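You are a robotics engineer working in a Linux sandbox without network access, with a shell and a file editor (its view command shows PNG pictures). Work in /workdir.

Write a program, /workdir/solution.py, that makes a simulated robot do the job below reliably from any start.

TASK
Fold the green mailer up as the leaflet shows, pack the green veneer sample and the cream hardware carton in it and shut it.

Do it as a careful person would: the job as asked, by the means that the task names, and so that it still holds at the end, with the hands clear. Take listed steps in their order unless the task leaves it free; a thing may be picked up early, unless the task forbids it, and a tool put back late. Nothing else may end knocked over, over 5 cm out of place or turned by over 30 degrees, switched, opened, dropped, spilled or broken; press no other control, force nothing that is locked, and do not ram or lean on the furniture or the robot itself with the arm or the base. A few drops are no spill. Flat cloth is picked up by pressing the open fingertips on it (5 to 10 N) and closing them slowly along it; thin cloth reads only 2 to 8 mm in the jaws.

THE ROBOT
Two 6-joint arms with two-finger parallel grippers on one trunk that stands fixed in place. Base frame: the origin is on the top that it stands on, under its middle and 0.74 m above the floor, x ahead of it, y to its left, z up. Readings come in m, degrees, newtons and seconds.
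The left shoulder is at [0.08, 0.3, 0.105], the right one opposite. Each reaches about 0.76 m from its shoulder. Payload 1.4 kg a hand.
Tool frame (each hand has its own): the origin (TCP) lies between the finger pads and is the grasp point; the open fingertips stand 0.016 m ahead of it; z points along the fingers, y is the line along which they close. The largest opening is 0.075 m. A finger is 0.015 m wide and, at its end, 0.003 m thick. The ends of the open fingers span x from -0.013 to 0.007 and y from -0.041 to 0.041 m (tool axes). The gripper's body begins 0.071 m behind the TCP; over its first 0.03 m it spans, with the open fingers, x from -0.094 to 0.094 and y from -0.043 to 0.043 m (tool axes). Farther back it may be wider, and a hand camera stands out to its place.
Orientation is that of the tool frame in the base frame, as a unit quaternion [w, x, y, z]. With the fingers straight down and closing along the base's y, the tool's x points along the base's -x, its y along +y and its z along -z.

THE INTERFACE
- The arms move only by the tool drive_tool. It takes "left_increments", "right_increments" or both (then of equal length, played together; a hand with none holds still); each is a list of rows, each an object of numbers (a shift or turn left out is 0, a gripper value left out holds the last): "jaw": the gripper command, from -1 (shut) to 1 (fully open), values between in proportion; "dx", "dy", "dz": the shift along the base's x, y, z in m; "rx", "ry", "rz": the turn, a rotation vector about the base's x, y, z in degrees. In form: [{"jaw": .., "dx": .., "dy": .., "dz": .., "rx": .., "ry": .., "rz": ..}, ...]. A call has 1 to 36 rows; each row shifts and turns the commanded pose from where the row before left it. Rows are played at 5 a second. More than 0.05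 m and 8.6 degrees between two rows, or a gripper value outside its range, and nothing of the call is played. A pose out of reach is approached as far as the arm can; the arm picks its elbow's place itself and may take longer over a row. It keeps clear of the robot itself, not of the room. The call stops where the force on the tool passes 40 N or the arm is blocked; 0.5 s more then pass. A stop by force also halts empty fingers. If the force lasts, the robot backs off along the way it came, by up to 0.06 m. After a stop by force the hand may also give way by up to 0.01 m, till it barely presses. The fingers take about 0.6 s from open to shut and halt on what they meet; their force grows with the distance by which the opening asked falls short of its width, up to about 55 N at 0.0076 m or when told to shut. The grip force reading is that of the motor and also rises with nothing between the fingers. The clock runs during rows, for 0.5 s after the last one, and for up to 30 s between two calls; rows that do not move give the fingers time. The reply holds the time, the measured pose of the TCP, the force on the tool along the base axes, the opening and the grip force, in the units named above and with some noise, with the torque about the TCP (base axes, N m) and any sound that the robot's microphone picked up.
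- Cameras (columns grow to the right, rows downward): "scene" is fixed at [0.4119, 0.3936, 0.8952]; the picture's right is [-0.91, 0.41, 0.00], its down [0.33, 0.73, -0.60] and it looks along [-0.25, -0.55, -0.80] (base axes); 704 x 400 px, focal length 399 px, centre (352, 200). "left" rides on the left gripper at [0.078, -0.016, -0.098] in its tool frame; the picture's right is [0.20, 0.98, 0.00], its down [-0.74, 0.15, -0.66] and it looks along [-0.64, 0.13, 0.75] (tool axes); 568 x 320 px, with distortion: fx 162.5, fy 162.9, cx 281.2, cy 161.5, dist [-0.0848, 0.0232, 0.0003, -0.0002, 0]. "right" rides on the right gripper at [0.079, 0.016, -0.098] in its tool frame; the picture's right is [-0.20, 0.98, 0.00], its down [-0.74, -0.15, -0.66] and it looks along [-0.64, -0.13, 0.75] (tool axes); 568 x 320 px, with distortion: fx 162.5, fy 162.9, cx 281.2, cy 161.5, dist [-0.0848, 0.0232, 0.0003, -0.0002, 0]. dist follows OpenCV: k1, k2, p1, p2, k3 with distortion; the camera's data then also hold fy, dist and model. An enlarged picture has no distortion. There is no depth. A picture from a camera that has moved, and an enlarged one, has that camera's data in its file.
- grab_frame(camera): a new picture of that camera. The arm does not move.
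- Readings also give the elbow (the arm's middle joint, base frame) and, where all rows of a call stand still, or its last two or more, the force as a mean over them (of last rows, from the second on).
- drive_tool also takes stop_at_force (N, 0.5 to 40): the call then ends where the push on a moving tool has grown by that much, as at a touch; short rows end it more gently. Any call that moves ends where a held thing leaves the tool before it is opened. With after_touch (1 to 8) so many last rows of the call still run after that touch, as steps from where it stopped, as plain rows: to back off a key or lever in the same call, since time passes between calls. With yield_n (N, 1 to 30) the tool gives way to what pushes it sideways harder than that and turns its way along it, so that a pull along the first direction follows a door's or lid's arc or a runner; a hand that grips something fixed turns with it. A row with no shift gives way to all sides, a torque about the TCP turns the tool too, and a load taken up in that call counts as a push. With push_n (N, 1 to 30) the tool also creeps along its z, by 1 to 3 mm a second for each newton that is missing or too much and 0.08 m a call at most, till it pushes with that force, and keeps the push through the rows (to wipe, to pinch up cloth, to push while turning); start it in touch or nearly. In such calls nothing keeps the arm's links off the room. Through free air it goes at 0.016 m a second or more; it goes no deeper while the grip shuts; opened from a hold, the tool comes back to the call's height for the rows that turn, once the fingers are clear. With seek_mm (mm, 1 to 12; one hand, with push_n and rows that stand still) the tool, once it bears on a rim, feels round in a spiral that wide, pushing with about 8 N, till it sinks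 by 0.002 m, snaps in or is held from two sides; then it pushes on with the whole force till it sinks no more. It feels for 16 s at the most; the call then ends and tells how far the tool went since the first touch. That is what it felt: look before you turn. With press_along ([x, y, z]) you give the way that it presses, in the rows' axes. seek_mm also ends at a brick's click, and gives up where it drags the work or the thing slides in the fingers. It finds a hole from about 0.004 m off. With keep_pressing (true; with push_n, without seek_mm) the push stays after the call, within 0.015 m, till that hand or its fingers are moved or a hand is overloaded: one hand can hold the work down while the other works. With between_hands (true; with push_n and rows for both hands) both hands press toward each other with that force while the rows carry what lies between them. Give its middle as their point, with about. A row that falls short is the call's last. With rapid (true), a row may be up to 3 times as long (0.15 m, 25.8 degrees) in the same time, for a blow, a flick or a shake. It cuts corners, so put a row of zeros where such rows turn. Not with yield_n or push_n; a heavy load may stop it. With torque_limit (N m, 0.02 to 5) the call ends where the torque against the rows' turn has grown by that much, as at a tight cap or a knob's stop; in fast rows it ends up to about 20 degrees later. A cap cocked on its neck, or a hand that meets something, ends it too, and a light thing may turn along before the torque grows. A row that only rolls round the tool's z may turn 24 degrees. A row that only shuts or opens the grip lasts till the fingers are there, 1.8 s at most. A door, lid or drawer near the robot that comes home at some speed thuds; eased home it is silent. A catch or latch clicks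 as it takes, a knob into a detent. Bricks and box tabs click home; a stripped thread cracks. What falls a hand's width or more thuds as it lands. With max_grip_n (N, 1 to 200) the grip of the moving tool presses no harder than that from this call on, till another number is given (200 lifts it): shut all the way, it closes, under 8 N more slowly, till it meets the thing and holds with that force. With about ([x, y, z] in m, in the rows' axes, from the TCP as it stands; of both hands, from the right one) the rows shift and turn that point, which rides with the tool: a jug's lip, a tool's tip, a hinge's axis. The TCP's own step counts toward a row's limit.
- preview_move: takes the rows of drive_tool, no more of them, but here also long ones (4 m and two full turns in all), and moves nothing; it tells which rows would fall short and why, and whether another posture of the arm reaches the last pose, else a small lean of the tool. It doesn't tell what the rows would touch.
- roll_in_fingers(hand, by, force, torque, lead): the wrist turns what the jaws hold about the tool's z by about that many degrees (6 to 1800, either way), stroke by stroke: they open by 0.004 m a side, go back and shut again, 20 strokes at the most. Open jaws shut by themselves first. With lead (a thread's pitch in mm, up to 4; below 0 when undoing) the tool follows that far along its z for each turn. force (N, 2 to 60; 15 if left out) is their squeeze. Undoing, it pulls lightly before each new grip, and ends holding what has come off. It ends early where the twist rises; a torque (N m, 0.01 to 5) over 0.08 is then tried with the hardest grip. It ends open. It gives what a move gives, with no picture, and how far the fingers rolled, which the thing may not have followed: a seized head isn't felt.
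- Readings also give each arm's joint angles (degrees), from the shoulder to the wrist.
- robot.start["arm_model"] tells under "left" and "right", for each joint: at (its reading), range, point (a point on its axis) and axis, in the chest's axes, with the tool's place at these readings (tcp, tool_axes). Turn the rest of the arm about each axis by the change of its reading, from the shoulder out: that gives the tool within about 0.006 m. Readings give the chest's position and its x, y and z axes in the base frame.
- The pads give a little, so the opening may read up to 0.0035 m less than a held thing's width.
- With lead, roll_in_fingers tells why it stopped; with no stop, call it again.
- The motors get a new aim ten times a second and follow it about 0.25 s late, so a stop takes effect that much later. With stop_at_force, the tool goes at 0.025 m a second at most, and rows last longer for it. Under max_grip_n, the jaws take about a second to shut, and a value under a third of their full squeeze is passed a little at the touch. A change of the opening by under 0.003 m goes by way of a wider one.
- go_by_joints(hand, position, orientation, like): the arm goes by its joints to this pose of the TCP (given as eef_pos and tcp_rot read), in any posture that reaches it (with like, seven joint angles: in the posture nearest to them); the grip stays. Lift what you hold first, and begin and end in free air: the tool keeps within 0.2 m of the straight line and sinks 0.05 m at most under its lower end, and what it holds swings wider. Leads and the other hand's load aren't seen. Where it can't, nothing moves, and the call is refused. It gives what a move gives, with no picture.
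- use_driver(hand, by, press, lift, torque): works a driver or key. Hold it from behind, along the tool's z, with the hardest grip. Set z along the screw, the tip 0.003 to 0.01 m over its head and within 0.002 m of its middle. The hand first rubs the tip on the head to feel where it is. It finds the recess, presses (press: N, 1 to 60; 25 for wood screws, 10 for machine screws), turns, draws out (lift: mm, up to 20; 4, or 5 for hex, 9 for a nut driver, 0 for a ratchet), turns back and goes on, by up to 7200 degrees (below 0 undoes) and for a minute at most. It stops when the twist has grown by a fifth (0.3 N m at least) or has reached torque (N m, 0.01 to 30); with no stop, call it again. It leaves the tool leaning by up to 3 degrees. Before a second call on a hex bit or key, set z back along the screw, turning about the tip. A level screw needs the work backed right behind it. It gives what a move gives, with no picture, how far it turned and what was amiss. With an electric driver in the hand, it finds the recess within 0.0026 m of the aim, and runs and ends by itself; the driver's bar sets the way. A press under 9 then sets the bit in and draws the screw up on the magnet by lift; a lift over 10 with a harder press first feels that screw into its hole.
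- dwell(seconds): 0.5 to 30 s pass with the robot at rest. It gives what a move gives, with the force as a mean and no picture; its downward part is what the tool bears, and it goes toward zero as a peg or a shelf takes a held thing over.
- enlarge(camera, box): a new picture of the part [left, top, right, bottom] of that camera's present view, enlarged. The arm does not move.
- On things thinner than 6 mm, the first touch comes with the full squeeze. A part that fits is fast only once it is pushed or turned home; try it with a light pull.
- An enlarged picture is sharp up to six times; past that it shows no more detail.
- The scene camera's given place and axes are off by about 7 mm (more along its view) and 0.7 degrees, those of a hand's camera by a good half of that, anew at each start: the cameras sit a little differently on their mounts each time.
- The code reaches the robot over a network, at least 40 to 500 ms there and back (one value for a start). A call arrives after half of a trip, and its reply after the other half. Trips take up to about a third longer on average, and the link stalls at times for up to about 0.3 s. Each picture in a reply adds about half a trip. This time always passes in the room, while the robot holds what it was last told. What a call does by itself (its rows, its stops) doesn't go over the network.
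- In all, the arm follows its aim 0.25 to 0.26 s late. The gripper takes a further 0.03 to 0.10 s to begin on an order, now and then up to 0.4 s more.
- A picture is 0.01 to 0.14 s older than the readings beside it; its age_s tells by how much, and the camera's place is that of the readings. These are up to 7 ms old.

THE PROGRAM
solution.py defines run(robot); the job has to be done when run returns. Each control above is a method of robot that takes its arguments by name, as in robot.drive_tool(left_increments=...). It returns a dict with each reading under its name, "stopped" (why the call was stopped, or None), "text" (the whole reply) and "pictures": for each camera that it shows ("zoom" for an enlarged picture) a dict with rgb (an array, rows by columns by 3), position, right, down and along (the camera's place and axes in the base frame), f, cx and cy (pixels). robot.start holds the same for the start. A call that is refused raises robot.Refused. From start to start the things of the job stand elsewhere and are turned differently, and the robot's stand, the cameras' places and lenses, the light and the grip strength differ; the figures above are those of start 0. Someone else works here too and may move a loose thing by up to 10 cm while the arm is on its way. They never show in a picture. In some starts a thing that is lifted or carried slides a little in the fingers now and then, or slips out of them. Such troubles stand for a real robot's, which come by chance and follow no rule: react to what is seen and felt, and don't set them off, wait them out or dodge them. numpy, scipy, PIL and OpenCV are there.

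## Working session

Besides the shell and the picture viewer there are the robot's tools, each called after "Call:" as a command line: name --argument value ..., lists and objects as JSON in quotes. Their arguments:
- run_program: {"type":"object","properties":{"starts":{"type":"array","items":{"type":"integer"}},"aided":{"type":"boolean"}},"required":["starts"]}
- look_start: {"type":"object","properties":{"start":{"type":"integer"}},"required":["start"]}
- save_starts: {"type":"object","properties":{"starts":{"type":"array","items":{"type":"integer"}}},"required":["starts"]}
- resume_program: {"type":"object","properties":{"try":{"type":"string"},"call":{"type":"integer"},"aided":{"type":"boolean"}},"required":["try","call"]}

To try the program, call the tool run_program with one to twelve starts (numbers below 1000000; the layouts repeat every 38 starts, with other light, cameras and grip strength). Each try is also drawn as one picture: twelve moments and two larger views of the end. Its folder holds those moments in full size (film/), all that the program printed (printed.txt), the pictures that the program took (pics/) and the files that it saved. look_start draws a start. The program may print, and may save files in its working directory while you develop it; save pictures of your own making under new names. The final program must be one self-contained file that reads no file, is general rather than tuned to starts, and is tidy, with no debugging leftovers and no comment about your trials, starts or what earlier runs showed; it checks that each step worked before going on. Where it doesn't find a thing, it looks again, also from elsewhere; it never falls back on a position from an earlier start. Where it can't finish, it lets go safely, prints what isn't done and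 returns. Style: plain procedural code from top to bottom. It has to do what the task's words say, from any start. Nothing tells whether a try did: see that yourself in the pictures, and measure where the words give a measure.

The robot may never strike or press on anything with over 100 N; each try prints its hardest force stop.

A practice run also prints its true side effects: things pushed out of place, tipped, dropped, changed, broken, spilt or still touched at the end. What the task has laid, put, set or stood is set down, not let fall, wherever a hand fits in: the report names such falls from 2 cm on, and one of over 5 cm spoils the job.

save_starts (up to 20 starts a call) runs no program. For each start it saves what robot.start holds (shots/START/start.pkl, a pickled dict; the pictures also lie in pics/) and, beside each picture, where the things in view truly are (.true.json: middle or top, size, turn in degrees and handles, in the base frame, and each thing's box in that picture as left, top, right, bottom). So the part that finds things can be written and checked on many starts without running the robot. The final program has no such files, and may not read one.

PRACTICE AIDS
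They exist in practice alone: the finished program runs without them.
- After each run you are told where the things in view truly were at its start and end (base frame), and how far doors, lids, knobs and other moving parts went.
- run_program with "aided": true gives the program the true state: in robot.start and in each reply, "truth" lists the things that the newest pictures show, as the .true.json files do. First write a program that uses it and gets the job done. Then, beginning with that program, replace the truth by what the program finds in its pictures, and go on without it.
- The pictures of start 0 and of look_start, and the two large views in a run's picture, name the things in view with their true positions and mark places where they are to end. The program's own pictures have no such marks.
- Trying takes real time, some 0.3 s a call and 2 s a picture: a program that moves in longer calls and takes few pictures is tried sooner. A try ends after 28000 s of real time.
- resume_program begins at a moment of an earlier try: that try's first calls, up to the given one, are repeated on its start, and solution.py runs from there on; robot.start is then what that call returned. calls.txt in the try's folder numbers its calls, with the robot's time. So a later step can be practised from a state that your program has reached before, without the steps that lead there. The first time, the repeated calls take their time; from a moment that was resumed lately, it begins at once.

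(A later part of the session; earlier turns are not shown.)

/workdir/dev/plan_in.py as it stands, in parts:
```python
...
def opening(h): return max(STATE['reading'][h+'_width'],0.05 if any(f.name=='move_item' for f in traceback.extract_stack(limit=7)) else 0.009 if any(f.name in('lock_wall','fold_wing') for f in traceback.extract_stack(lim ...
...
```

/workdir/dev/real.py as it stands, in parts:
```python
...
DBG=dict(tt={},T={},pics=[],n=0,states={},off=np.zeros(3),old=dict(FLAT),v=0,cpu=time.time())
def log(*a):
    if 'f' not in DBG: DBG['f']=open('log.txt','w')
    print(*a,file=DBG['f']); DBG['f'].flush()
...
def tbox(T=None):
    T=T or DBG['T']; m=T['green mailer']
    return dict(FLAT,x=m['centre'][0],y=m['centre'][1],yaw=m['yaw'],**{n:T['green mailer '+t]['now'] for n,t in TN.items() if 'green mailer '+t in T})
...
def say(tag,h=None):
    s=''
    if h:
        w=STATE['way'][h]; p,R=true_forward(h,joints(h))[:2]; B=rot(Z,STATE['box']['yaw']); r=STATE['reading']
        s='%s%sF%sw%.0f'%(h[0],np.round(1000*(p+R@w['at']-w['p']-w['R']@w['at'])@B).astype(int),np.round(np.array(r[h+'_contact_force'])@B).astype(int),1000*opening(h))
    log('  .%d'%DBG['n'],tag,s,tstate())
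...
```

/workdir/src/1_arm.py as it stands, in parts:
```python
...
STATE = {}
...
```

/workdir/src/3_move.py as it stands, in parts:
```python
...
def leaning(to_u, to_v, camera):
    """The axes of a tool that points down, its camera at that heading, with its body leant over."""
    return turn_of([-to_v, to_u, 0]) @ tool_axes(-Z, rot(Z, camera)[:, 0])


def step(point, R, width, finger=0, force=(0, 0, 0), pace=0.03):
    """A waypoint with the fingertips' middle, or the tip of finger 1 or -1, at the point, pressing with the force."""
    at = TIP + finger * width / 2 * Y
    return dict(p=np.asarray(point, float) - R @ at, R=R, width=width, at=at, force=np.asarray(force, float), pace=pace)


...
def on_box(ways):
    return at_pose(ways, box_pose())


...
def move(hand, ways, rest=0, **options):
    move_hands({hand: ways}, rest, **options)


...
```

```bash
cd /workdir && sed -n 140,225p src/5_folds.py; cat src/9_run.py; ls runs/065_start2 | head -40; cat dev/real.py dev/stop.py dev/slow.py
```

```text
        ((134, -8, 82), 45, (-1.2, 0, 0.5)), ((107, -8, 72), 45, (-1.5, 0, 0)), ((80, -8, 58), 45, (-2, 0, 0)),
        ((80, -8, 58), 45, (-2, 0, 0)), ((150, -8, 58), 45), ((205, -8, 90), 45))]


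def roll_path(first, flap):
    """One finger rolls the + inner wall over the ears, then the jaws slide down the double wall and squeeze it.

    On the first side, the other finger keeps the front wall upright meanwhile and then swings round the corner.
    """
    low = np.clip(126 * sin(flap) - 36, 20, 58)
    under = np.array([(max(195, 125 + 126 * cos(flap)), -15, low), (185, -15, max(low, 47)), (163, -15, 68), (134, -11, 82)])
    pushes = [(0, 0, 0), (0, 0, 0), (-0.7, 0, 0.7), (-1.2, 0, 0.5)]
    if first:
        ways = [under_flap(tip, 45, push) for tip, push in zip(under, pushes)] + [span(*numbers) for numbers in (
            ((107, -6, 94), (112, -72, 60), 38, (-2, 0, 0)), ((86, -6, 92), (90, -65, 55), 35, (-3, 0, -1)),
            ((81, -6, 84), (86, -62, 52), 33, (-2, 0, -4)),
            ((72, -6, 72), (82, -61, 44), 28, (-1.5, 0, -4.5)), ((71, -6, 59), (84, -61, 37), 22, (-1.5, 0, -4.5)),
            ((71, -12, 58), (100, -68, 36), 16, (-1.5, 0, -4.5)), ((71, -20, 58), (120, -52, 32), -5, (-1.5, 0, -4.5)))]
    else:
        ways = [span(tip, tip + (1, 0, -1), -15, push) for tip, push in zip(under, pushes)] + [span(*numbers) for numbers in (
            ((107, -14, 94), (140, -14, 66), -20, (-2, 0, 0)), ((86, -14, 92), (122, -14, 65), -20, (-3, 0, -1)),
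            ((81, -14, 84), (118, -14, 58), -20, (-2, 0, -4)),
            ((72, -14, 72), (109, -14, 49), -20, (-1.5, 0, -4.5)))]
    return ways + [span(*numbers) for numbers in (
        ((71, -24, 57), (103, -24, 37), -20, (-1, 0, -4.5)), ((69, -24, 45), (101, -24, 32), -20, (0, 0, -4)),
        ((71, -18, 28), (102, -18, 22), -18, (0, 0, -3)), ((72, -12, 14), (102, -12, 11), -15, (0, 0, -3)),
        ((72, -12, 14), (101, -12, 11), -15))] + [
        step([0.095, -0.012, 0.011], leaning(2, -15, -90), width, pace=0.012) for width in (0, 0, 0, 0.03, 0.03)] + [
        step([0.098, -0.033, 0.088], leaning(2, -15, -90), 0.03)]


def seat_path():
    """The jaws right the front wall and slide down it, till a finger's side presses the + double wall home."""
    def astride(wall, height, width, press=0):
        way = on_panel(grip(0.038, -0.055 - height, 145, -1, width), 'front', front=wall)
        return dict(way, force=-press * Z, at=([0.08, -0.05, 0.06] - way['p']) @ way['R'])
    return [backed_off(astride(86, 0.048, 0.03), 0.06), astride(86, 0.048, 0.03)] + [astride(86, 0.046, 0.004)] * 2 + [
        astride(95, 0.046, 0.004), astride(95, 0.044, 0.004, 5)] + [astride(95, 0.037, 0.004, 22)] * 3 + [
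        astride(88, 0.042, 0.03), astride(88, 0.05, 0.03), backed_off(astride(88, 0.055, 0.03), 0.04)]


def in_front(v, z, lean, push_v=0, push_z=0, out=35):
    """Shut fingers on the mailer's middle line (mm), leant out to the + side and by lean toward the lid."""
    axes = rot(X, -lean) @ leaning(out + max(0, z - 120) / 5, 0, 0)
    return step(np.array([5, v, z]) / 1000, axes, 0, 0, (0, push_v, push_z), 0.015)


def lid_path():
    """The fingers go behind the straight tuck flap and stroke the lid down, which keeps the mailer from tipping."""
    ways = [in_front(100, 235, 0), in_front(95, 218, 0)] + [
        in_front(58 - r * sin(a) + 5 * cos(a), 62.5 + r * cos(a) + 5 * sin(a), -a / 6, sin(a) - cos(a), -sin(a) - cos(a))
        for a, r in ((0, 154), (15, 143), (30, 133), (45, 126), (60, 122), (75, 120), (90, 120))]
    return [dict(way, alone=True) for way in ways[:-1]] + ways[-1:]


def backer(push=0):
    return step([0, 0.062, 0.042], leaning(35, 20, 0), 0, 0, -push * Y, 0.015)


def on_tuck(lid, tuck, lever, push, along=0):
    """The fingertips on the tuck flap, that far from its hinge (mm), pushing square to it and along it."""
    a, b = lid + 90, lid + tuck + 90
    v = 56.5 + 109.5 * cos(a) + lever * cos(b) + 4.5 * sin(b)
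    z = 62.5 + 109.5 * sin(a) + lever * sin(b) - 4.5 * cos(b)
    return in_front(v, z, -10 - tuck / 7, -push * sin(b) - along * cos(b), push * cos(b) - along * sin(b), 18)


def crease_path():
    """The fingers bend the tuck flap over the front wall, slip round its edge and push that up and in."""
    return [on_tuck(88, 0, 44, 2, 1), on_tuck(88, 20, 44, 4.5, 1.5), on_tuck(88, 45, 45, 4.7)] + [
        in_front(v, z, -6, push, 0, 18) for v, z, push in (
            (-92, 10, 3.3), (-84, 12, 4.7), (-74, 32, 4.7), (-68, 62, 4.2), (-60, 76, 4), (-48, 78, 4), (-40, 78, 4),
            (-75, 78, 0), (-105, 85, 0))]


def tuck_path(lid, tuck):
    """The fingers push the creased tuck flap in over the front wall and take it down."""
    return [backed_off(on_tuck(lid, tuck, 38, 0), 0.025, unit(Z - Y))] + [on_tuck(*numbers) for numbers in (
        (lid, tuck, 38, 0), (lid + 4, 80, 38, 1.5), (56, 95, 38, 2.5), (55, 106, 38, 3.3), (56, 114, 38, 4), (61, 114, 38, 4), (68, 110, 38, 3.5, -1))]


def shut_path():
    return [in_front(*numbers, out=18) for numbers in ((-72, 72, -25), (-70, 125, -20), (-34, 125, -15), (-38, 95, -15, 0, -4),
                                                       (-42, 64, -15, 0, -8), (-42, 66, -15), (-42, 120, -15))]


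# ---------------------------------------------------------------- the job

def free_hands():
    """Let go of everything and draw both hands back; the hand that holds the mailer first lays it down."""
    stand_still()
    holder = STATE['hold'] and opening(STATE['hold'][0]) > 0.0008 and STATE['hold'][0]
    for hand in sorted(SIDE, key=lambda hand: hand == holder):
        try:
            if hand == holder:
                STATE['way'][hand]['width'] = 0
                release()
            elif arm_room(hand, joints(hand), opening(hand), STATE['box']) < 0.02:
                let_go(hand)
        except Trouble:
            let_go(hand)
    STATE['hold'] = None


def attempt(action, name, *more):
    """Do a step; where it goes wrong, free the hands. Tells whether it ran through."""
    try:
        action(name, *more)
        return True
    except (Trouble, STATE['robot'].Refused) as trouble:
        print('%s (%s): %s.' % (action.__name__.replace('_', ' ').capitalize(), name, trouble))
        free_hands()
        return False


def fold(action, name, least=None, tries=4):
    """Repeat the action till the named panel is seen to stand at the least angle or more, or else till it has locked."""
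    while STATE['box'][name] < least if least else name not in STATE['locked']:
        if not tries:
            raise Trouble('the %s panel is not folded' % name)
        tries -= 1
        if attempt(action, name):
            look(name, hand=STATE['worker'])
        else:
            look(name, 'front', 'back')


def pack(name):
    """Put the item in till it is seen to lie in the mailer."""
    for _ in range(5):
        attempt(put_in, name)
        look(hand=STATE['worker'])
        if name not in STATE['items'] and lies_in_mailer(name, STATE['worker'], 0.019 + 0.017 * len(STATE['packed'])):
            return STATE['packed'].append(name)
    raise Trouble('the %s is not packed' % name)


def do_job():
    find_mailer()
    for name in ITEMS:
        locate(name)
    items, STATE['items'] = STATE['items'], {}
    track, STATE['items'] = np.linspace(box_pose(), back_wall_place()[3], 9), items
    for name in ITEMS:
        any(attempt(put_aside, name, track) for _ in range(4))
    fold(raise_front_wall, 'front', 56, 14)
    hold, goal = back_wall_place()[2:]
    bring(goal, hold)
    release()
    look('front')
    STATE['places'].append(box_pose())
    for hand in SIDE:
        rest(OTHER[hand])
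        calibrate(hand, 4)
    fold(raise_back_wall, 'back', 20)
    fold(overfold_back_wall, 'back', 51)
    first, second = '+-' if STATE['worker'] == 'right' else '-+'
    for name in ('front ear' + first, 'back ear' + first, 'front ear' + second, 'back ear' + second):
        fold(fold_ear, name, 45)
    for tag in (second, first):
        fold(raise_flap, 'outer' + tag, 40)
    fold(roll_first_wall, 'outer' + first)
    fold(roll_second_wall, 'outer' + second)
    for name in ITEMS:
        pack(name)
    for tag in (first, second):
        fold(fold_wing, 'wing' + tag, 80)
    fold(shut_lid, 'lid', 80)
    for hand in SIDE:
        rest(hand)


def run(robot):
    STATE.update(robot=robot, reading=robot.start, error=dict.fromkeys(SIDE, ERROR_GUESS), command={}, way={}, mount={}, rest={},
                 items={}, sightings=[], locked=[], packed=[], clicks=0, hold=None, worker=None, chance=np.random.default_rng(0))
    STATE['last seen'] = {}
    try:
        stand_still()
        do_job()
        print('The mailer is folded, packed and shut.')
    except (Trouble, robot.Refused) as trouble:
        undone = ['folded up'] * (len(STATE['locked']) < 2) + ['packed'] * (len(STATE['packed']) < 2) + ['shut']
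        print('Stopped because %s: the mailer is not %s.' % (trouble, ' or '.join(undone)))
        with suppress(Trouble, robot.Refused):
            free_hands()
            for hand in SIDE:
                rest(hand)
calls.txt
film
film.png
log.txt
pics
pics.pkl
printed.txt
solution.py
states.pkl
t285.png
t305.png
t321.png
t337.png
# ---- development overlay
import pickle,traceback,time
from PIL import Image
np.set_printoptions(precision=3,suppress=True,linewidth=170)
DBG=dict(tt={},T={},pics=[],n=0,states={},off=np.zeros(3),old=dict(FLAT),v=0,cpu=time.time())
def log(*a):
    if 'f' not in DBG: DBG['f']=open('log.txt','w')
    print(*a,file=DBG['f']); DBG['f'].flush()
TN={'front':'front wall','back':'back wall','lid':'lid','tuck':'tuck flap'}
for t_,s_ in (('+','right'),('-','left')): TN.update({'outer'+t_:s_+' outer wall','top'+t_:s_+' wall top','inner'+t_:s_+' inner wall','front ear'+t_:s_+' front ear','back ear'+t_:s_+' back ear','wing'+t_:s_+' lid wing'})
IN={'veneer sample':'green veneer sample','hardware carton':'cream hardware carton'}
SH=lambda n:''.join(w[0] for w in n.split())+n[-1] if n[-1] in '+-' else n[0].upper()
def tbox(T=None):
    T=T or DBG['T']; m=T['green mailer']
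    return dict(FLAT,x=m['centre'][0],y=m['centre'][1],yaw=m['yaw'],**{n:T['green mailer '+t]['now'] for n,t in TN.items() if 'green mailer '+t in T})
def mine(pose):
    "true pose -> the program's frame"
    o=DBG['off']; return rot(Z,o[2])@(np.array(pose)*[1,1,0])+o+pose[2]*Z
def tpose(n='green mailer'): m=DBG['T'][n]; return np.r_[m['centre'][:2],m['yaw']]
def tstate():
    if 'green mailer' not in DBG['T']: return ''
    b=tbox(); old=DBG['old']; ch=[n for n in NAMES[1:] if abs(b[n]-old[n])>2.4]; old.update({n:b[n] for n in ch}); t=DBG['T']['green mailer']['tilt']
    return ('tilt%d '%t if t>1 else '')+' '.join('%s=%.0f'%(SH(n),b[n]) for n in ch)
def est():
    if 'green mailer' not in DBG['T']: return 'M%.0f,%.0f,%.0f '%tuple(wrapped(box_pose())*[100,100,1])+' '.join('%s%.0f'%(SH(n),STATE['box'][n]) for n in NAMES[1:] if abs(STATE['box'][n]-DBG['old'][n])>5)+(DBG['old'].update(STATE['box']) or '')
    b=tbox(); e=wrapped(box_pose()-mine(tpose()))
    return 'M%.0f,%.0f,%.0f '%tuple(tpose()*[100,100,1])+('STALE ' if DBG.get('stale') else '')+'e%.0f,%.0f,%.0f '%tuple(np.round(e*[1000,1000,1])+0)+tstate()+''.join(' ~%s%.0f'%(SH(n),STATE['box'][n]) for n in NAMES[1:] if abs(STATE['box'][n]-b[n])>(4 if n in DBG.get('uns',()) else 12))
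def pause(s): STATE['reading']=STATE['robot'].dwell(seconds=s)
def keep(): DBG['states'][DBG['n']]=pickle.dumps(({k:v for k,v in STATE.items() if k not in('robot','reading','camera','sightings')},DBG['off'],DBG['old']))
class Spy:
    def __init__(s,r): s.r=r; s.start=r.start; s.Refused=r.Refused; s.upd(r.start)
    def upd(s,r):
        L=r.get('truth') or []
        for x in L: DBG['T'][x['name']]=x
        if L: DBG['stale']='green mailer' not in [x['name'] for x in L] and (DBG.get('stale') or not r.get('pictures'))
    def __getattr__(s,n):
        def f(**k):
            keep(); t0=time.time(); r=getattr(s.r,n)(**k); DBG['tt'][n[:5]]=DBG['tt'].get(n[:5],0)+np.array([1,time.time()-t0]); s.upd(r); DBG['n']+=1
            ex=[l for l in r.get('text','').split('\n') if l and not re.match('time|left_|right_|chest|left joints|right joints|stops so far',l)]
            if ex and n in('drive_tool','dwell'): log('  !',DBG['n'],re.sub(r'\(the readings are.*one|; the commanded pose.*one','',' | '.join(ex))[:150])
            for c,p in (r.get('pictures') or {}).items(): DBG['pics'].append((DBG['n'],k.get('camera'),p,{a:b for a,b in STATE['reading'].items() if a not in('pictures','truth')},dict(DBG['T']),[f.name for f in traceback.extract_stack()][-6:]))
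            return r
        return f
def say(tag,h=None):
    s=''
    if h:
        w=STATE['way'][h]; p,R=true_forward(h,joints(h))[:2]; B=rot(Z,STATE['box']['yaw']); r=STATE['reading']
        s='%s%sF%sw%.0f'%(h[0],np.round(1000*(p+R@w['at']-w['p']-w['R']@w['at'])@B).astype(int),np.round(np.array(r[h+'_contact_force'])@B).astype(int),1000*opening(h))
    log('  .%d'%DBG['n'],tag,s,tstate())
def shot(name,cam=None): Image.fromarray((snap(cam) if cam else close_up()[0])['rgb'].astype(np.uint8)).save(name+'.png')
def wrap(name,before=None,after=None):
    old=globals()[name]
    def f(*a,**k):
        if before: before(*a,**k)
        try: r=old(*a,**k)
        except Trouble as e:
            if not hasattr(e,'seen'): e.seen=1; log('TROUBLE#%d'%DBG['n'],str(e)[:60],'>'.join(f.name for f in traceback.extract_tb(e.__traceback__) if f.name!='f'))
            raise
        if after: after(r,*a,**k)
        return r
    f.__name__=name; globals()[name]=f
def _cal(r,h,n):
    if 'green mailer' in DBG['T']:
        t=tpose(); d=wrapped(box_pose()-t)[2]; DBG['off']=np.r_[(box_pose()-rot(Z,d)@t)[:2],d]
    log(' cal#%d'%DBG['n'],h[0],len(STATE['sightings']),'off',np.round(DBG['off']*[1000,1000,1],1))
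wrap('calibrate',after=_cal)
wrap('measure',after=lambda r,c,u=():(DBG.update(uns=u),log(' l#%d'%DBG['n'],c[0]['name'][0],'%.2f'%r,est())))
for n_ in 'raise_front_wall raise_back_wall overfold_back_wall fold_ear raise_flap roll_first_wall roll_second_wall fold_wing shut_lid put_in'.split(): wrap(n_,lambda n,*a,k=n_:log('>#%d'%DBG['n'],k,n if n[-1] in'+-' else ''))
wrap('best_place',after=lambda r,*a,**k:log(' plan %s%.0f(%.0f,%.0f,%.0f)'%(r[0][0][0],r[3],*wrapped(r[2])*[100,100,1]),*r[1][1:]))
wrap('drag',lambda s,a,g:log(' drag%d(%.0f,%.0f)'%(1000*s[2],*100*(g-a)[:2])))
wrap('look'); wrap('do_job'); wrap('put_aside'); wrap('lies_in_mailer',after=lambda r,*a:log(' in',r))
wrap('locate',after=lambda r,n,h=None:log(' loc#%d'%DBG['n'],n[0],np.round(STATE['items'][n]*[100,100,1]),*(['e',np.round(wrapped(2*(STATE['items'][n]-mine(tpose(IN[n]))))*[500,500,.5])] if IN[n] in DBG['T'] else [])))
wrap('move_item',after=lambda r,n,h,*a:log(' moved#%d'%DBG['n'],n[0],h[0]))
def _mv(r,paths,*a,**k):
    f=[f for f in traceback.extract_stack() if f.name not in('f','_mv','move_hands','move','visit','hold_wall')][-1]
    say(f.name[:2]+str(f.lineno)[-3:],list(paths)[0])
wrap('move_hands',after=_mv)
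_run=run
def run(robot):
    try:
        if 'RES' in globals():
            s,DBG['off'],DBG['old']=pickle.loads(RES); STATE.update(s,robot=Spy(robot),reading=robot.start,sightings=[]); DBG['n']=RES_N
            if type(robot).__name__=='Mock':
                for h in SIDE: robot.P[h]=forward(h,STATE['command'][h])[:2]
            pause(0.5); STATE['camera']={n:snap(n) for n in('scene','left','right')}; main()
        else: _run(Spy(robot))
    except SystemExit: pass
    except Exception: log('\n'.join(l[:140] for l in traceback.format_exc().split('\n') if not re.match(r'\s*[~^]',l))[-500:])
    finally:
        log('END#%d t%.0f real%.0f'%(DBG['n'],STATE['reading']['time'],time.time()-DBG['cpu']),*([' '.join('%s%.0f'%(SH(n),tbox()[n]) for n in NAMES[1:])] if 'green mailer' in DBG['T'] else []))
        log('cpu%.0f'%time.process_time(),*['%s %d:%d'%(k,*v) for k,v in DBG['tt'].items()]); keep(); pickle.dump(DBG['pics'],open('pics.pkl','wb')); pickle.dump(DBG['states'],open('states.pkl','wb'))
_fh=free_hands
def free_hands():
    try: shot('t%d'%DBG['n'])
    except IndexError: shot('t%d'%DBG['n'],'scene')
    log(' state',tstate()); DBG['tr']=DBG.get('tr',0)+1
    if DBG['tr']>=globals().get('MAXT',6): raise SystemExit
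    _fh()
_mh=move_hands
def move_hands(paths,rest=0,**k):
    if not any(f.name in SLOW for f in traceback.extract_stack()): return _mh(paths,rest,**k)
    n=len(list(paths.values())[0])
    for i in range(n):
        if SHOTS: shot('s%03d'%DBG['n'])
        _mh({h:w[i:i+1] for h,w in paths.items()},rest*(i==n-1),**k)
```

```bash
cd /workdir && grep -l "lo[0-9][0-9][0-9] " runs/*/log.txt | tail -12; for f in $(grep -l " lo[0-9][0-9][0-9] " runs/*/log.txt | tail -8); do echo $f; grep -A1 -B1 " lo[0-9][0-9][0-9] .*w[789]\b" $f | sed 's/  */ /g' | head -8; done
```

```text
runs/059_start26/log.txt
runs/061_start26/log.txt
runs/064_start2/log.txt
runs/064_start31/log.txt
runs/065_start2/log.txt
runs/059_start26/log.txt
runs/061_start26/log.txt
 .277 ro548 l[1 1 0]F[ 2 1 11]w2 
 .279 lo556 r[ 1 -7 3]F[-1 -1 2]w9 B=86 o+=90 t+=71 i+=109 fe+=90 be+=90
 .280 lo559 r[ 0 -3 -2]F[ 0 0 -1]w30 t+=76 i+=104
runs/064_start2/log.txt
 ! 273 stopped in row 36 (right hand): the held thing left the tool
 .276 lo647 r[ -6 -11 31]F[-1 -3 14]w9 F=26 B=33 o+=89 t+=57 i+=121 be+=88
 .277 lo650 r[ 2 2 -2]F[ 1 -1 0]w30 o+=64 t+=32 i+=65 fe+=82 be+=74 fe-=49
runs/064_start31/log.txt
runs/065_start2/log.txt
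 .276 ro660 l[ 2 -3 -2]F[-1 -1 14]w2 be+=90 be-=85
 .278 lo680 r[ 4 -8 -2]F[-1 -2 0]w8 F=82 t+=70 i+=110 fe-=70 be-=83
 .279 lo683 r[ 1 0 -3]F[-1 2 1]w30 o+=66 t+=44 i+=60 fe+=77 be+=87 w+=23 o-=36 fe-=60
```

```bash
cd /workdir && cat rs mk; cat src/2_box.py; sed -n 1,60p dev/sh.py
```

```text
#!/usr/bin/env python3
import sys,glob,pickle
d=glob.glob('/workdir/runs/%03d_start%s'%(int(sys.argv[1]),sys.argv[4] if len(sys.argv)>4 else '*'))[0]; n=int(sys.argv[2])
s=open('/workdir/src/9_run.py').read(); L=s[s.index('def do_job'):].split('\n\n\n')[0].split('\n')[1:]; i=[sys.argv[3] in l for l in L].index(True)
while L[i].startswith('     '): i-=1
open('/workdir/dev/res.py','w').write('RES=%r\nRES_N=%d\ndef main():\n%s\n'%(pickle.load(open(d+'/states.pkl','rb'))[n],n,'\n'.join([l for l in L[:i] if 'first, second =' in l]+L[i:])))
if len(sys.argv)>5: open('/workdir/dev/res.py','a').write('_main=main\ndef main():\n    %s\n    _main()\n'%sys.argv[5])
#!/bin/bash
cd /workdir; cat $(ls src/*.py | LC_ALL=C sort) "$@" > solution.py; python3 -c "compile(open('solution.py').read(),'s','exec')"
# ---------------------------------------------------------------- the mailer and what stands round it

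CARD = 0.003
ITEMS = {'veneer sample': np.array([0.12, 0.052, 0.016]), 'hardware carton': np.array([0.095, 0.048, 0.017])}
POST = np.array([[0, 0, z, 0.05 if z < 0.1 else 0.028] for z in np.arange(0.02, 0.9, 0.03)])
FEET = np.vstack([with_radii(foot_of(hand) + lattice([0], [-0.065, 0, 0.065], [-0.09]), [0.05, 0.06, 0.05]) for hand in SIDE])


def make_panels():
    """The flat blank: for each panel its parent, a point on its hinge, the hinge's axis and its outline."""
    def strip(u, v0, v1):
        return [(-u, v0), (u, v0), (u, v1), (-u, v1)]
    tuck = [(-82, 227), (82, 227), (82, 260.3), (79.2, 270.8), (71.5, 278.5), (61, 281.3),
            (-61, 281.3), (-71.5, 278.5), (-79.2, 270.8), (-82, 260.3)]
    ear = [(95.2, 59.6), (143.5, 59.6), (147, 63.2), (147, 99.6), (122, 113.4), (95.2, 115.2)]
    wing = [(87.3, 120.3), (95.6, 121.4), (102, 124), (111, 130), (121, 140.3), (129.5, 152),
            (138, 166.3), (138, 201.8), (87.3, 220.2)]
    table = [('base', None, (0, 0), (1, 0), strip(98.3, -56.5, 56.5)),
             ('front', 'base', (0, -56.5), (-1, 0), strip(95.2, -117.3, -56.5)),
             ('back', 'base', (0, 56.5), (1, 0), strip(95.2, 56.5, 117.5)),
             ('lid', 'back', (0, 117.5), (1, 0), strip(87.3, 117.5, 227)),
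             ('tuck', 'lid', (0, 227), (1, 0), tuck)]
    for s, tag in ((1, '+'), (-1, '-')):
        for name, parent, outline in (
                ('outer', 'base', [(98.3, -57.6), (159.7, -57.6), (159.7, 57.6), (98.3, 57.6)]),
                ('top', 'outer' + tag, [(159.7, -53.6), (166.2, -53.6), (166.2, 53.6), (159.7, 53.6)]),
                ('inner', 'top' + tag, [(166.2, -53.3), (224.8, -50.6), (224.8, 50.6), (166.2, 53.3)]),
                ('front ear', 'front', [(u, -v) for u, v in ear[::-1]]),
                ('back ear', 'back', ear), ('wing', 'lid', wing)):
            hinge = min(u for u, v in outline)
            table.append((name + tag, parent, (s * hinge, 0), (0, -s), [(s * u, v) for u, v in outline][::s]))
    panels = {}
    for name, parent, hinge, axis, outline in table:
        outline = np.array(outline) / 1000
        normals = unit(np.roll(outline, -1, 0) - outline) @ [[0, -1], [1, 0]]
        panels[name] = dict(parent=parent, hinge=np.array([*hinge, 1.5]) / 1000, axis=np.array([*axis, 0.]),
                            outline=outline, normals=normals, limits=(normals * outline).sum(1))
    return panels


PANELS = make_panels()
NAMES = list(PANELS)
POSE = ('x', 'y', 'yaw')
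FLAT = dict({name: 0.0 for name in NAMES[1:]}, x=0.0, y=0.0, yaw=0.0)


def lying_at(pose, box):
    return dict(box, x=pose[0], y=pose[1], yaw=pose[2])


def panel_frames(box):
    """Where each panel is: the turn and shift from the flat blank's axes to the base frame."""
    frames = {'base': (rot(Z, box['yaw']), np.array([box['x'], box['y'], 0]))}
    for name in NAMES[1:]:
        panel = PANELS[name]
        R, t = frames[panel['parent']]
        turn = rot(panel['axis'], box[name])
        frames[name] = (R @ turn, t + R @ (panel['hinge'] - turn @ panel['hinge']))
    return frames


def beyond_outline(name, points):
    return (points[..., :2] @ PANELS[name]['normals'].T - PANELS[name]['limits']).max(-1)


def card_distance(frames, points, names=NAMES):
    distance = np.inf
    for name in names:
        flat = (points - frames[name][1]) @ frames[name][0]
        distance = np.minimum(distance, np.hypot(np.maximum(beyond_outline(name, flat), 0), flat[..., 2] - CARD / 2))
    return distance - CARD / 2


def ball_gap(balls, others):
    """The least gap between each set of balls and the others."""
    c, o = balls[..., :3], np.swapaxes(others, -1, -2)
    squares = (c * c).sum(-1)[..., None] - 2 * c @ o[..., :3, :] + (o[..., :3, :] ** 2).sum(-2, keepdims=True)
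    return (np.sqrt(np.maximum(squares, 0)) - balls[..., 3:] - o[..., 3:, :]).min((-1, -2), initial=1)


def seen_from(name, points):
    """The points along the leaflet's or the table's front edge, behind that edge and above the table."""
    x, y, yaw = STATE[name]
    return np.moveaxis((points - [x, y, 0]) @ rot(Z, yaw), -1, 0)


def leaflet_distance(points):
    """The distance to the leaflet, to the wall behind it and to what stands beside the table."""
    (a, b, z), (aside, behind, _) = seen_from('leaflet', points), seen_from('table', points)
    beyond = np.array([z * cos(63) - b * sin(63), abs(a) - 0.21, z - 0.265])
    leaflet = np.hypot(np.maximum(beyond[::2].max(0), 0), np.maximum(beyond[1], 0)) + np.minimum(beyond.max(0), 0)
    return np.min([leaflet, 0.79 - behind, 0.77 - abs(aside)], 0)


def on_table(points):
    """How far the points lie within the table's top."""
    aside, behind, _ = seen_from('table', points)
    return np.min([0.54 - abs(aside), behind, 0.68 - behind], 0)


def item_balls():
    """Balls that cover the items that lie on the table."""
    spots = lattice([-0.4, -0.13, 0.13, 0.4], [-0.27, 0.27], [0.2])
    return np.vstack([np.zeros((0, 4))] + [with_radii(put(spots * ITEMS[name], pose), [0.018] * 8) for name, pose in STATE['items'].items()])


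def arm_gaps(hand, q, width, box=None, other=None):
    """The gaps between the arm and itself, the post, the things, and if given the mailer's panels and the other arm."""
    balls = arm_balls(hand, q, width)
    c, r = balls[..., :3], balls[..., 3]
    own = np.linalg.norm(c[..., :15, None, :] - c[..., None, 15:20, :], axis=-1)
    ahead = ((c[..., 11, :] - foot_of(hand)) * rot(Z, -SIDE[hand] * q[..., 0])[..., 0]).sum(-1)
    gaps = [(own - r[..., :15, None] - r[..., None, 15:20]).min((-1, -2)) + 0.01,
            ball_gap(balls[..., :15, :], FEET), ahead - 0.04,
            ball_gap(np.delete(balls, 15, -2), np.vstack([POST, item_balls(), [*foot_of(OTHER[hand]), 0.1]])),
            (c[..., 2] - r)[..., 10:].min(-1), (leaflet_distance(c) - r).min(-1) - 0.008]
    if box is not None:
        frames = panel_frames(box)
        gaps += [np.delete(card_distance(frames, c, [name]) - r, 15, -1).min(-1) for name in NAMES]
        gaps.append((c[..., 2] - r).min(-1) - 0.012)
    if other is not None:
        gaps.append(ball_gap(balls, other) - 0.005)
    return np.stack(gaps, -1)


def arm_room(hand, q, width, box=None, other=None):
    return arm_gaps(hand, q, width, box, other).min(-1)


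"""offline shell: exec this, then boot(n)"""
import os; os.environ['OMP_NUM_THREADS']=os.environ['OPENBLAS_NUM_THREADS']='1'
import sys,glob,time,pickle,json
from PIL import Image
sys.path.insert(0,'/workdir/dev'); from mock import Mock
for _f in sorted(glob.glob('/workdir/src/*.py')): exec(compile(open(_f).read(),_f,'exec'))
np.set_printoptions(precision=3,suppress=True,linewidth=170)
def boot(n):
    g=globals(); g['N']=n
    if 'OUT' not in g: exec(open('/workdir/dev/plan_in.py').read(),g)
    g['do_job']=g['find_mailer']; STATE.clear(); run(Mock(n))
def sheet(ims,cols,name='a'):
    h,w=np.max([i.shape[:2] for i in ims],0); ims=[np.pad(np.clip(i,0,255).astype(np.uint8),((0,h-i.shape[0]),(0,w-i.shape[1]),(0,0))) for i in ims]; ims+=[0*ims[0]]*(-len(ims)%cols)
    Image.fromarray(np.vstack([np.hstack(ims[i:i+cols]) for i in range(0,len(ims),cols)])).save(f'/workdir/tmp/{name}.png')
def why(h,ways,pose):
    L=[]
    for i,w in enumerate(at_pose(ways,pose)):
        q=true_inverse(h,w['p'],w['R']); B=arm_balls(h,q,w['width'])
        for qq in (q,postures(h,[w])[0]): m=np.minimum(qq-JOINT_LOW,JOINT_HIGH-qq); L.append((m.min(),'J%d'%(m.argmin()+1),i))
        for a,b,n,k in ((B[:15],B[15:20],'own',10),(B,POST,'post',0),(B[:15],np.array([[*foot_of(h)[:2],.03,.045]]),'foot',0),(B,item_balls(),'item',0)): L.append((1000*ball_gap(a,b)+k,n,i))
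        L+=[(1000*(B[10:,2]-B[10:,3]).min(),'table',i),(1000*(leaflet_distance(B[:,:3])-B[:,3]).min()-8,'leaf',i)]
    seen={}
    for v,n,i in sorted(L): seen.setdefault(n,'%d%s@%d'%(v,n,i))
    return ' '.join(list(seen.values())[:3])
def gapwhy(hand,ways,ow,pose,**k):
    a,b=[arm_balls(h,postures(h,at_pose([backed_off(w,0) for w in p],pose)),0) for h,p in((hand,ways),(OTHER[hand],ow))]
    d=np.linalg.norm(a[:,:,None,None,:3]-b[...,:3],axis=-1)-a[:,:,None,None,3]-b[...,3]; l=np.vstack([a,b]); c=(card_distance(panel_frames(lying_at(pose,dict(STATE['box'],**k))),l[...,:3])-l[...,3]); c[:,:16]=1
    return 'gap%d w%db%d-w%db%d'%(1000*d.min()+20,*np.unravel_index(d.argmin(),d.shape))+' card%d w%db%d'%(1000*c.min()+10,*np.unravel_index(c.argmin(),c.shape))
def diag(jobs,helps,top=2,**k):
    for hand,side,ways in jobs:
        P=PLACES; r=room_at(hand,ways,P); r[r>0]=np.minimum(r[r>0],2*mailer_room(P[r>0])); L=[]
        for hold in HOLDS:
            if hold[0]!=hand: ow=helps(hold,side); b=room_at(hold[0],hold_path(hold,easy_wall())[:3:2]+ow,P,r); L.append((b.max(),(b>5).sum(),hold,b.argmax()))
        for v,n,hold,i in sorted(L)[::-1][:top]:
            ow=helps(hold,side)
            print(hand[0],'alone%d'%r.max(),*(('%.0f n%d'%(v,n),hold[1:],P[i],why(hand,ways,P[i]),'/',why(hold[0],hold_path(hold,easy_wall())[:3:2]+ow,P[i]),gapwhy(hand,ways,ow,P[i],**k)) if v>0 else '-'))
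            if v<=0: break
from functools import lru_cache
def seg(a,b,d=4): a,b=np.array(a,float),np.array(b,float); return np.linspace(a,b,max(2,int(np.linalg.norm(b-a)/d)+1))
@lru_cache(99)
def cloud(w,s=-1):
    """balls in the tool frame, mm"""
    P=[]
    for z in (16,13,10,6,2,-2,-6,-10,-15,-20,-25,-30,-35,-40,-45,-50,-57):
        x0=np.interp(-z,[-16,0,20,37,47,51],[-4,-19,-38,-55,-75,-95]); t=np.interp(-z,[-16,0,12,20,35,50,58],[3,4.5,7,10,16,22,24])
        for sg in(1,-1):
            for y in ((w/2+t,) if w<3 else (w/2,w/2+t)): P.append(seg((x0,sg*y,z),(8,sg*y,z),5 if z>-12 else 9))
    for z in(-58,-72,-86):
        c=[(-96,-44,z),(8,-44,z),(8,44,z),(-96,44,z)]
        for a,b in zip(c,c[1:]+c[:1]): P.append(seg(a,b,9))
    P=np.vstack(P); P=np.c_[P,0*P[:,0]]
    B=[(-44,0,-100,29),(-44,0,-125,29),(-80,0,-95,18),(-44,0,-166,42),(85,-16*s,-108,17)]+[(*p,5) for p in seg((-15,0,-122),(70,-16*s,-112),10)]
    return np.vstack([P,B])/1000
def pts(way,s=-1):
    c=cloud(round(way['width']*1000),s); return way['p']+c[:,:3]@way['R'].T,c[:,3]
def gaps(way,box,s=-1,names=NAMES):
    P,r=pts(way,s); F=panel_frames(box); d={n:1000*(card_distance(F,P,[n])-r).min() for n in names}; d['table']=1000*(P[:,2]-r).min(); return d
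def near(way,lim=8,s=-1,**ang): return ' '.join('%s:%d'%(k,v) for k,v in gaps(way,dict(FLAT,**ang),s).items() if v<lim)
def load(run_,n,start='*'):
    d=glob.glob('/workdir/runs/%03d_start%s'%(run_,start))[0]; S=pickle.load(open(d+'/states.pkl','rb')); STATE.clear(); STATE.update({'table':pickle.load(open('/workdir/tmp/table.pkl','rb'))[int(d.split('start')[1])%38],**pickle.loads(S[n])[0]})
```

View /workdir/runs/065_start2/t285.png

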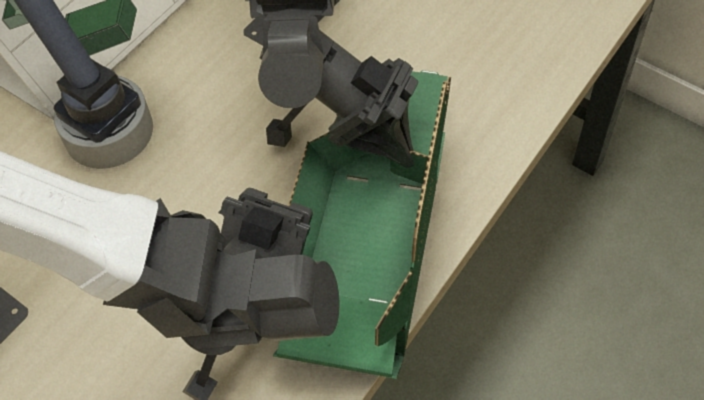

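```bash
cd /workdir && ./rs 65 278 'roll_first' 2 && cat > tmp/x.py <<'E'
def main():
    h='right'; say('start',h)
    w=lambda z,lu=2,wd=0,f=0: on_box([step([0.095,-0.012,z],leaning(lu,-15,-90),wd,0,-f*Z,pace=0.003)])
    def s(t): DBG['old'].update({'top+':0,'inner+':0,'front':0}); say(t,h); log(opening(h),STATE['reading']['right_grip_force'],[round(tbox()[n],1) for n in('outer+','top+','inner+','front','back')])
    s('0')
    move(h,w(.011),rest=3,max_grip_n=5); s('grip5')
    move(h,w(.011),rest=3,max_grip_n=3); s('grip3')
    move(h,w(.005),rest=1); s('down')
    move(h,w(.005,wd=.011),rest=2); s('w11')
    move(h,w(.011,wd=.03),rest=2); s('w30')
E
./mk dev/real.py dev/res.py tmp/x.py
```

```text
(no output)
```

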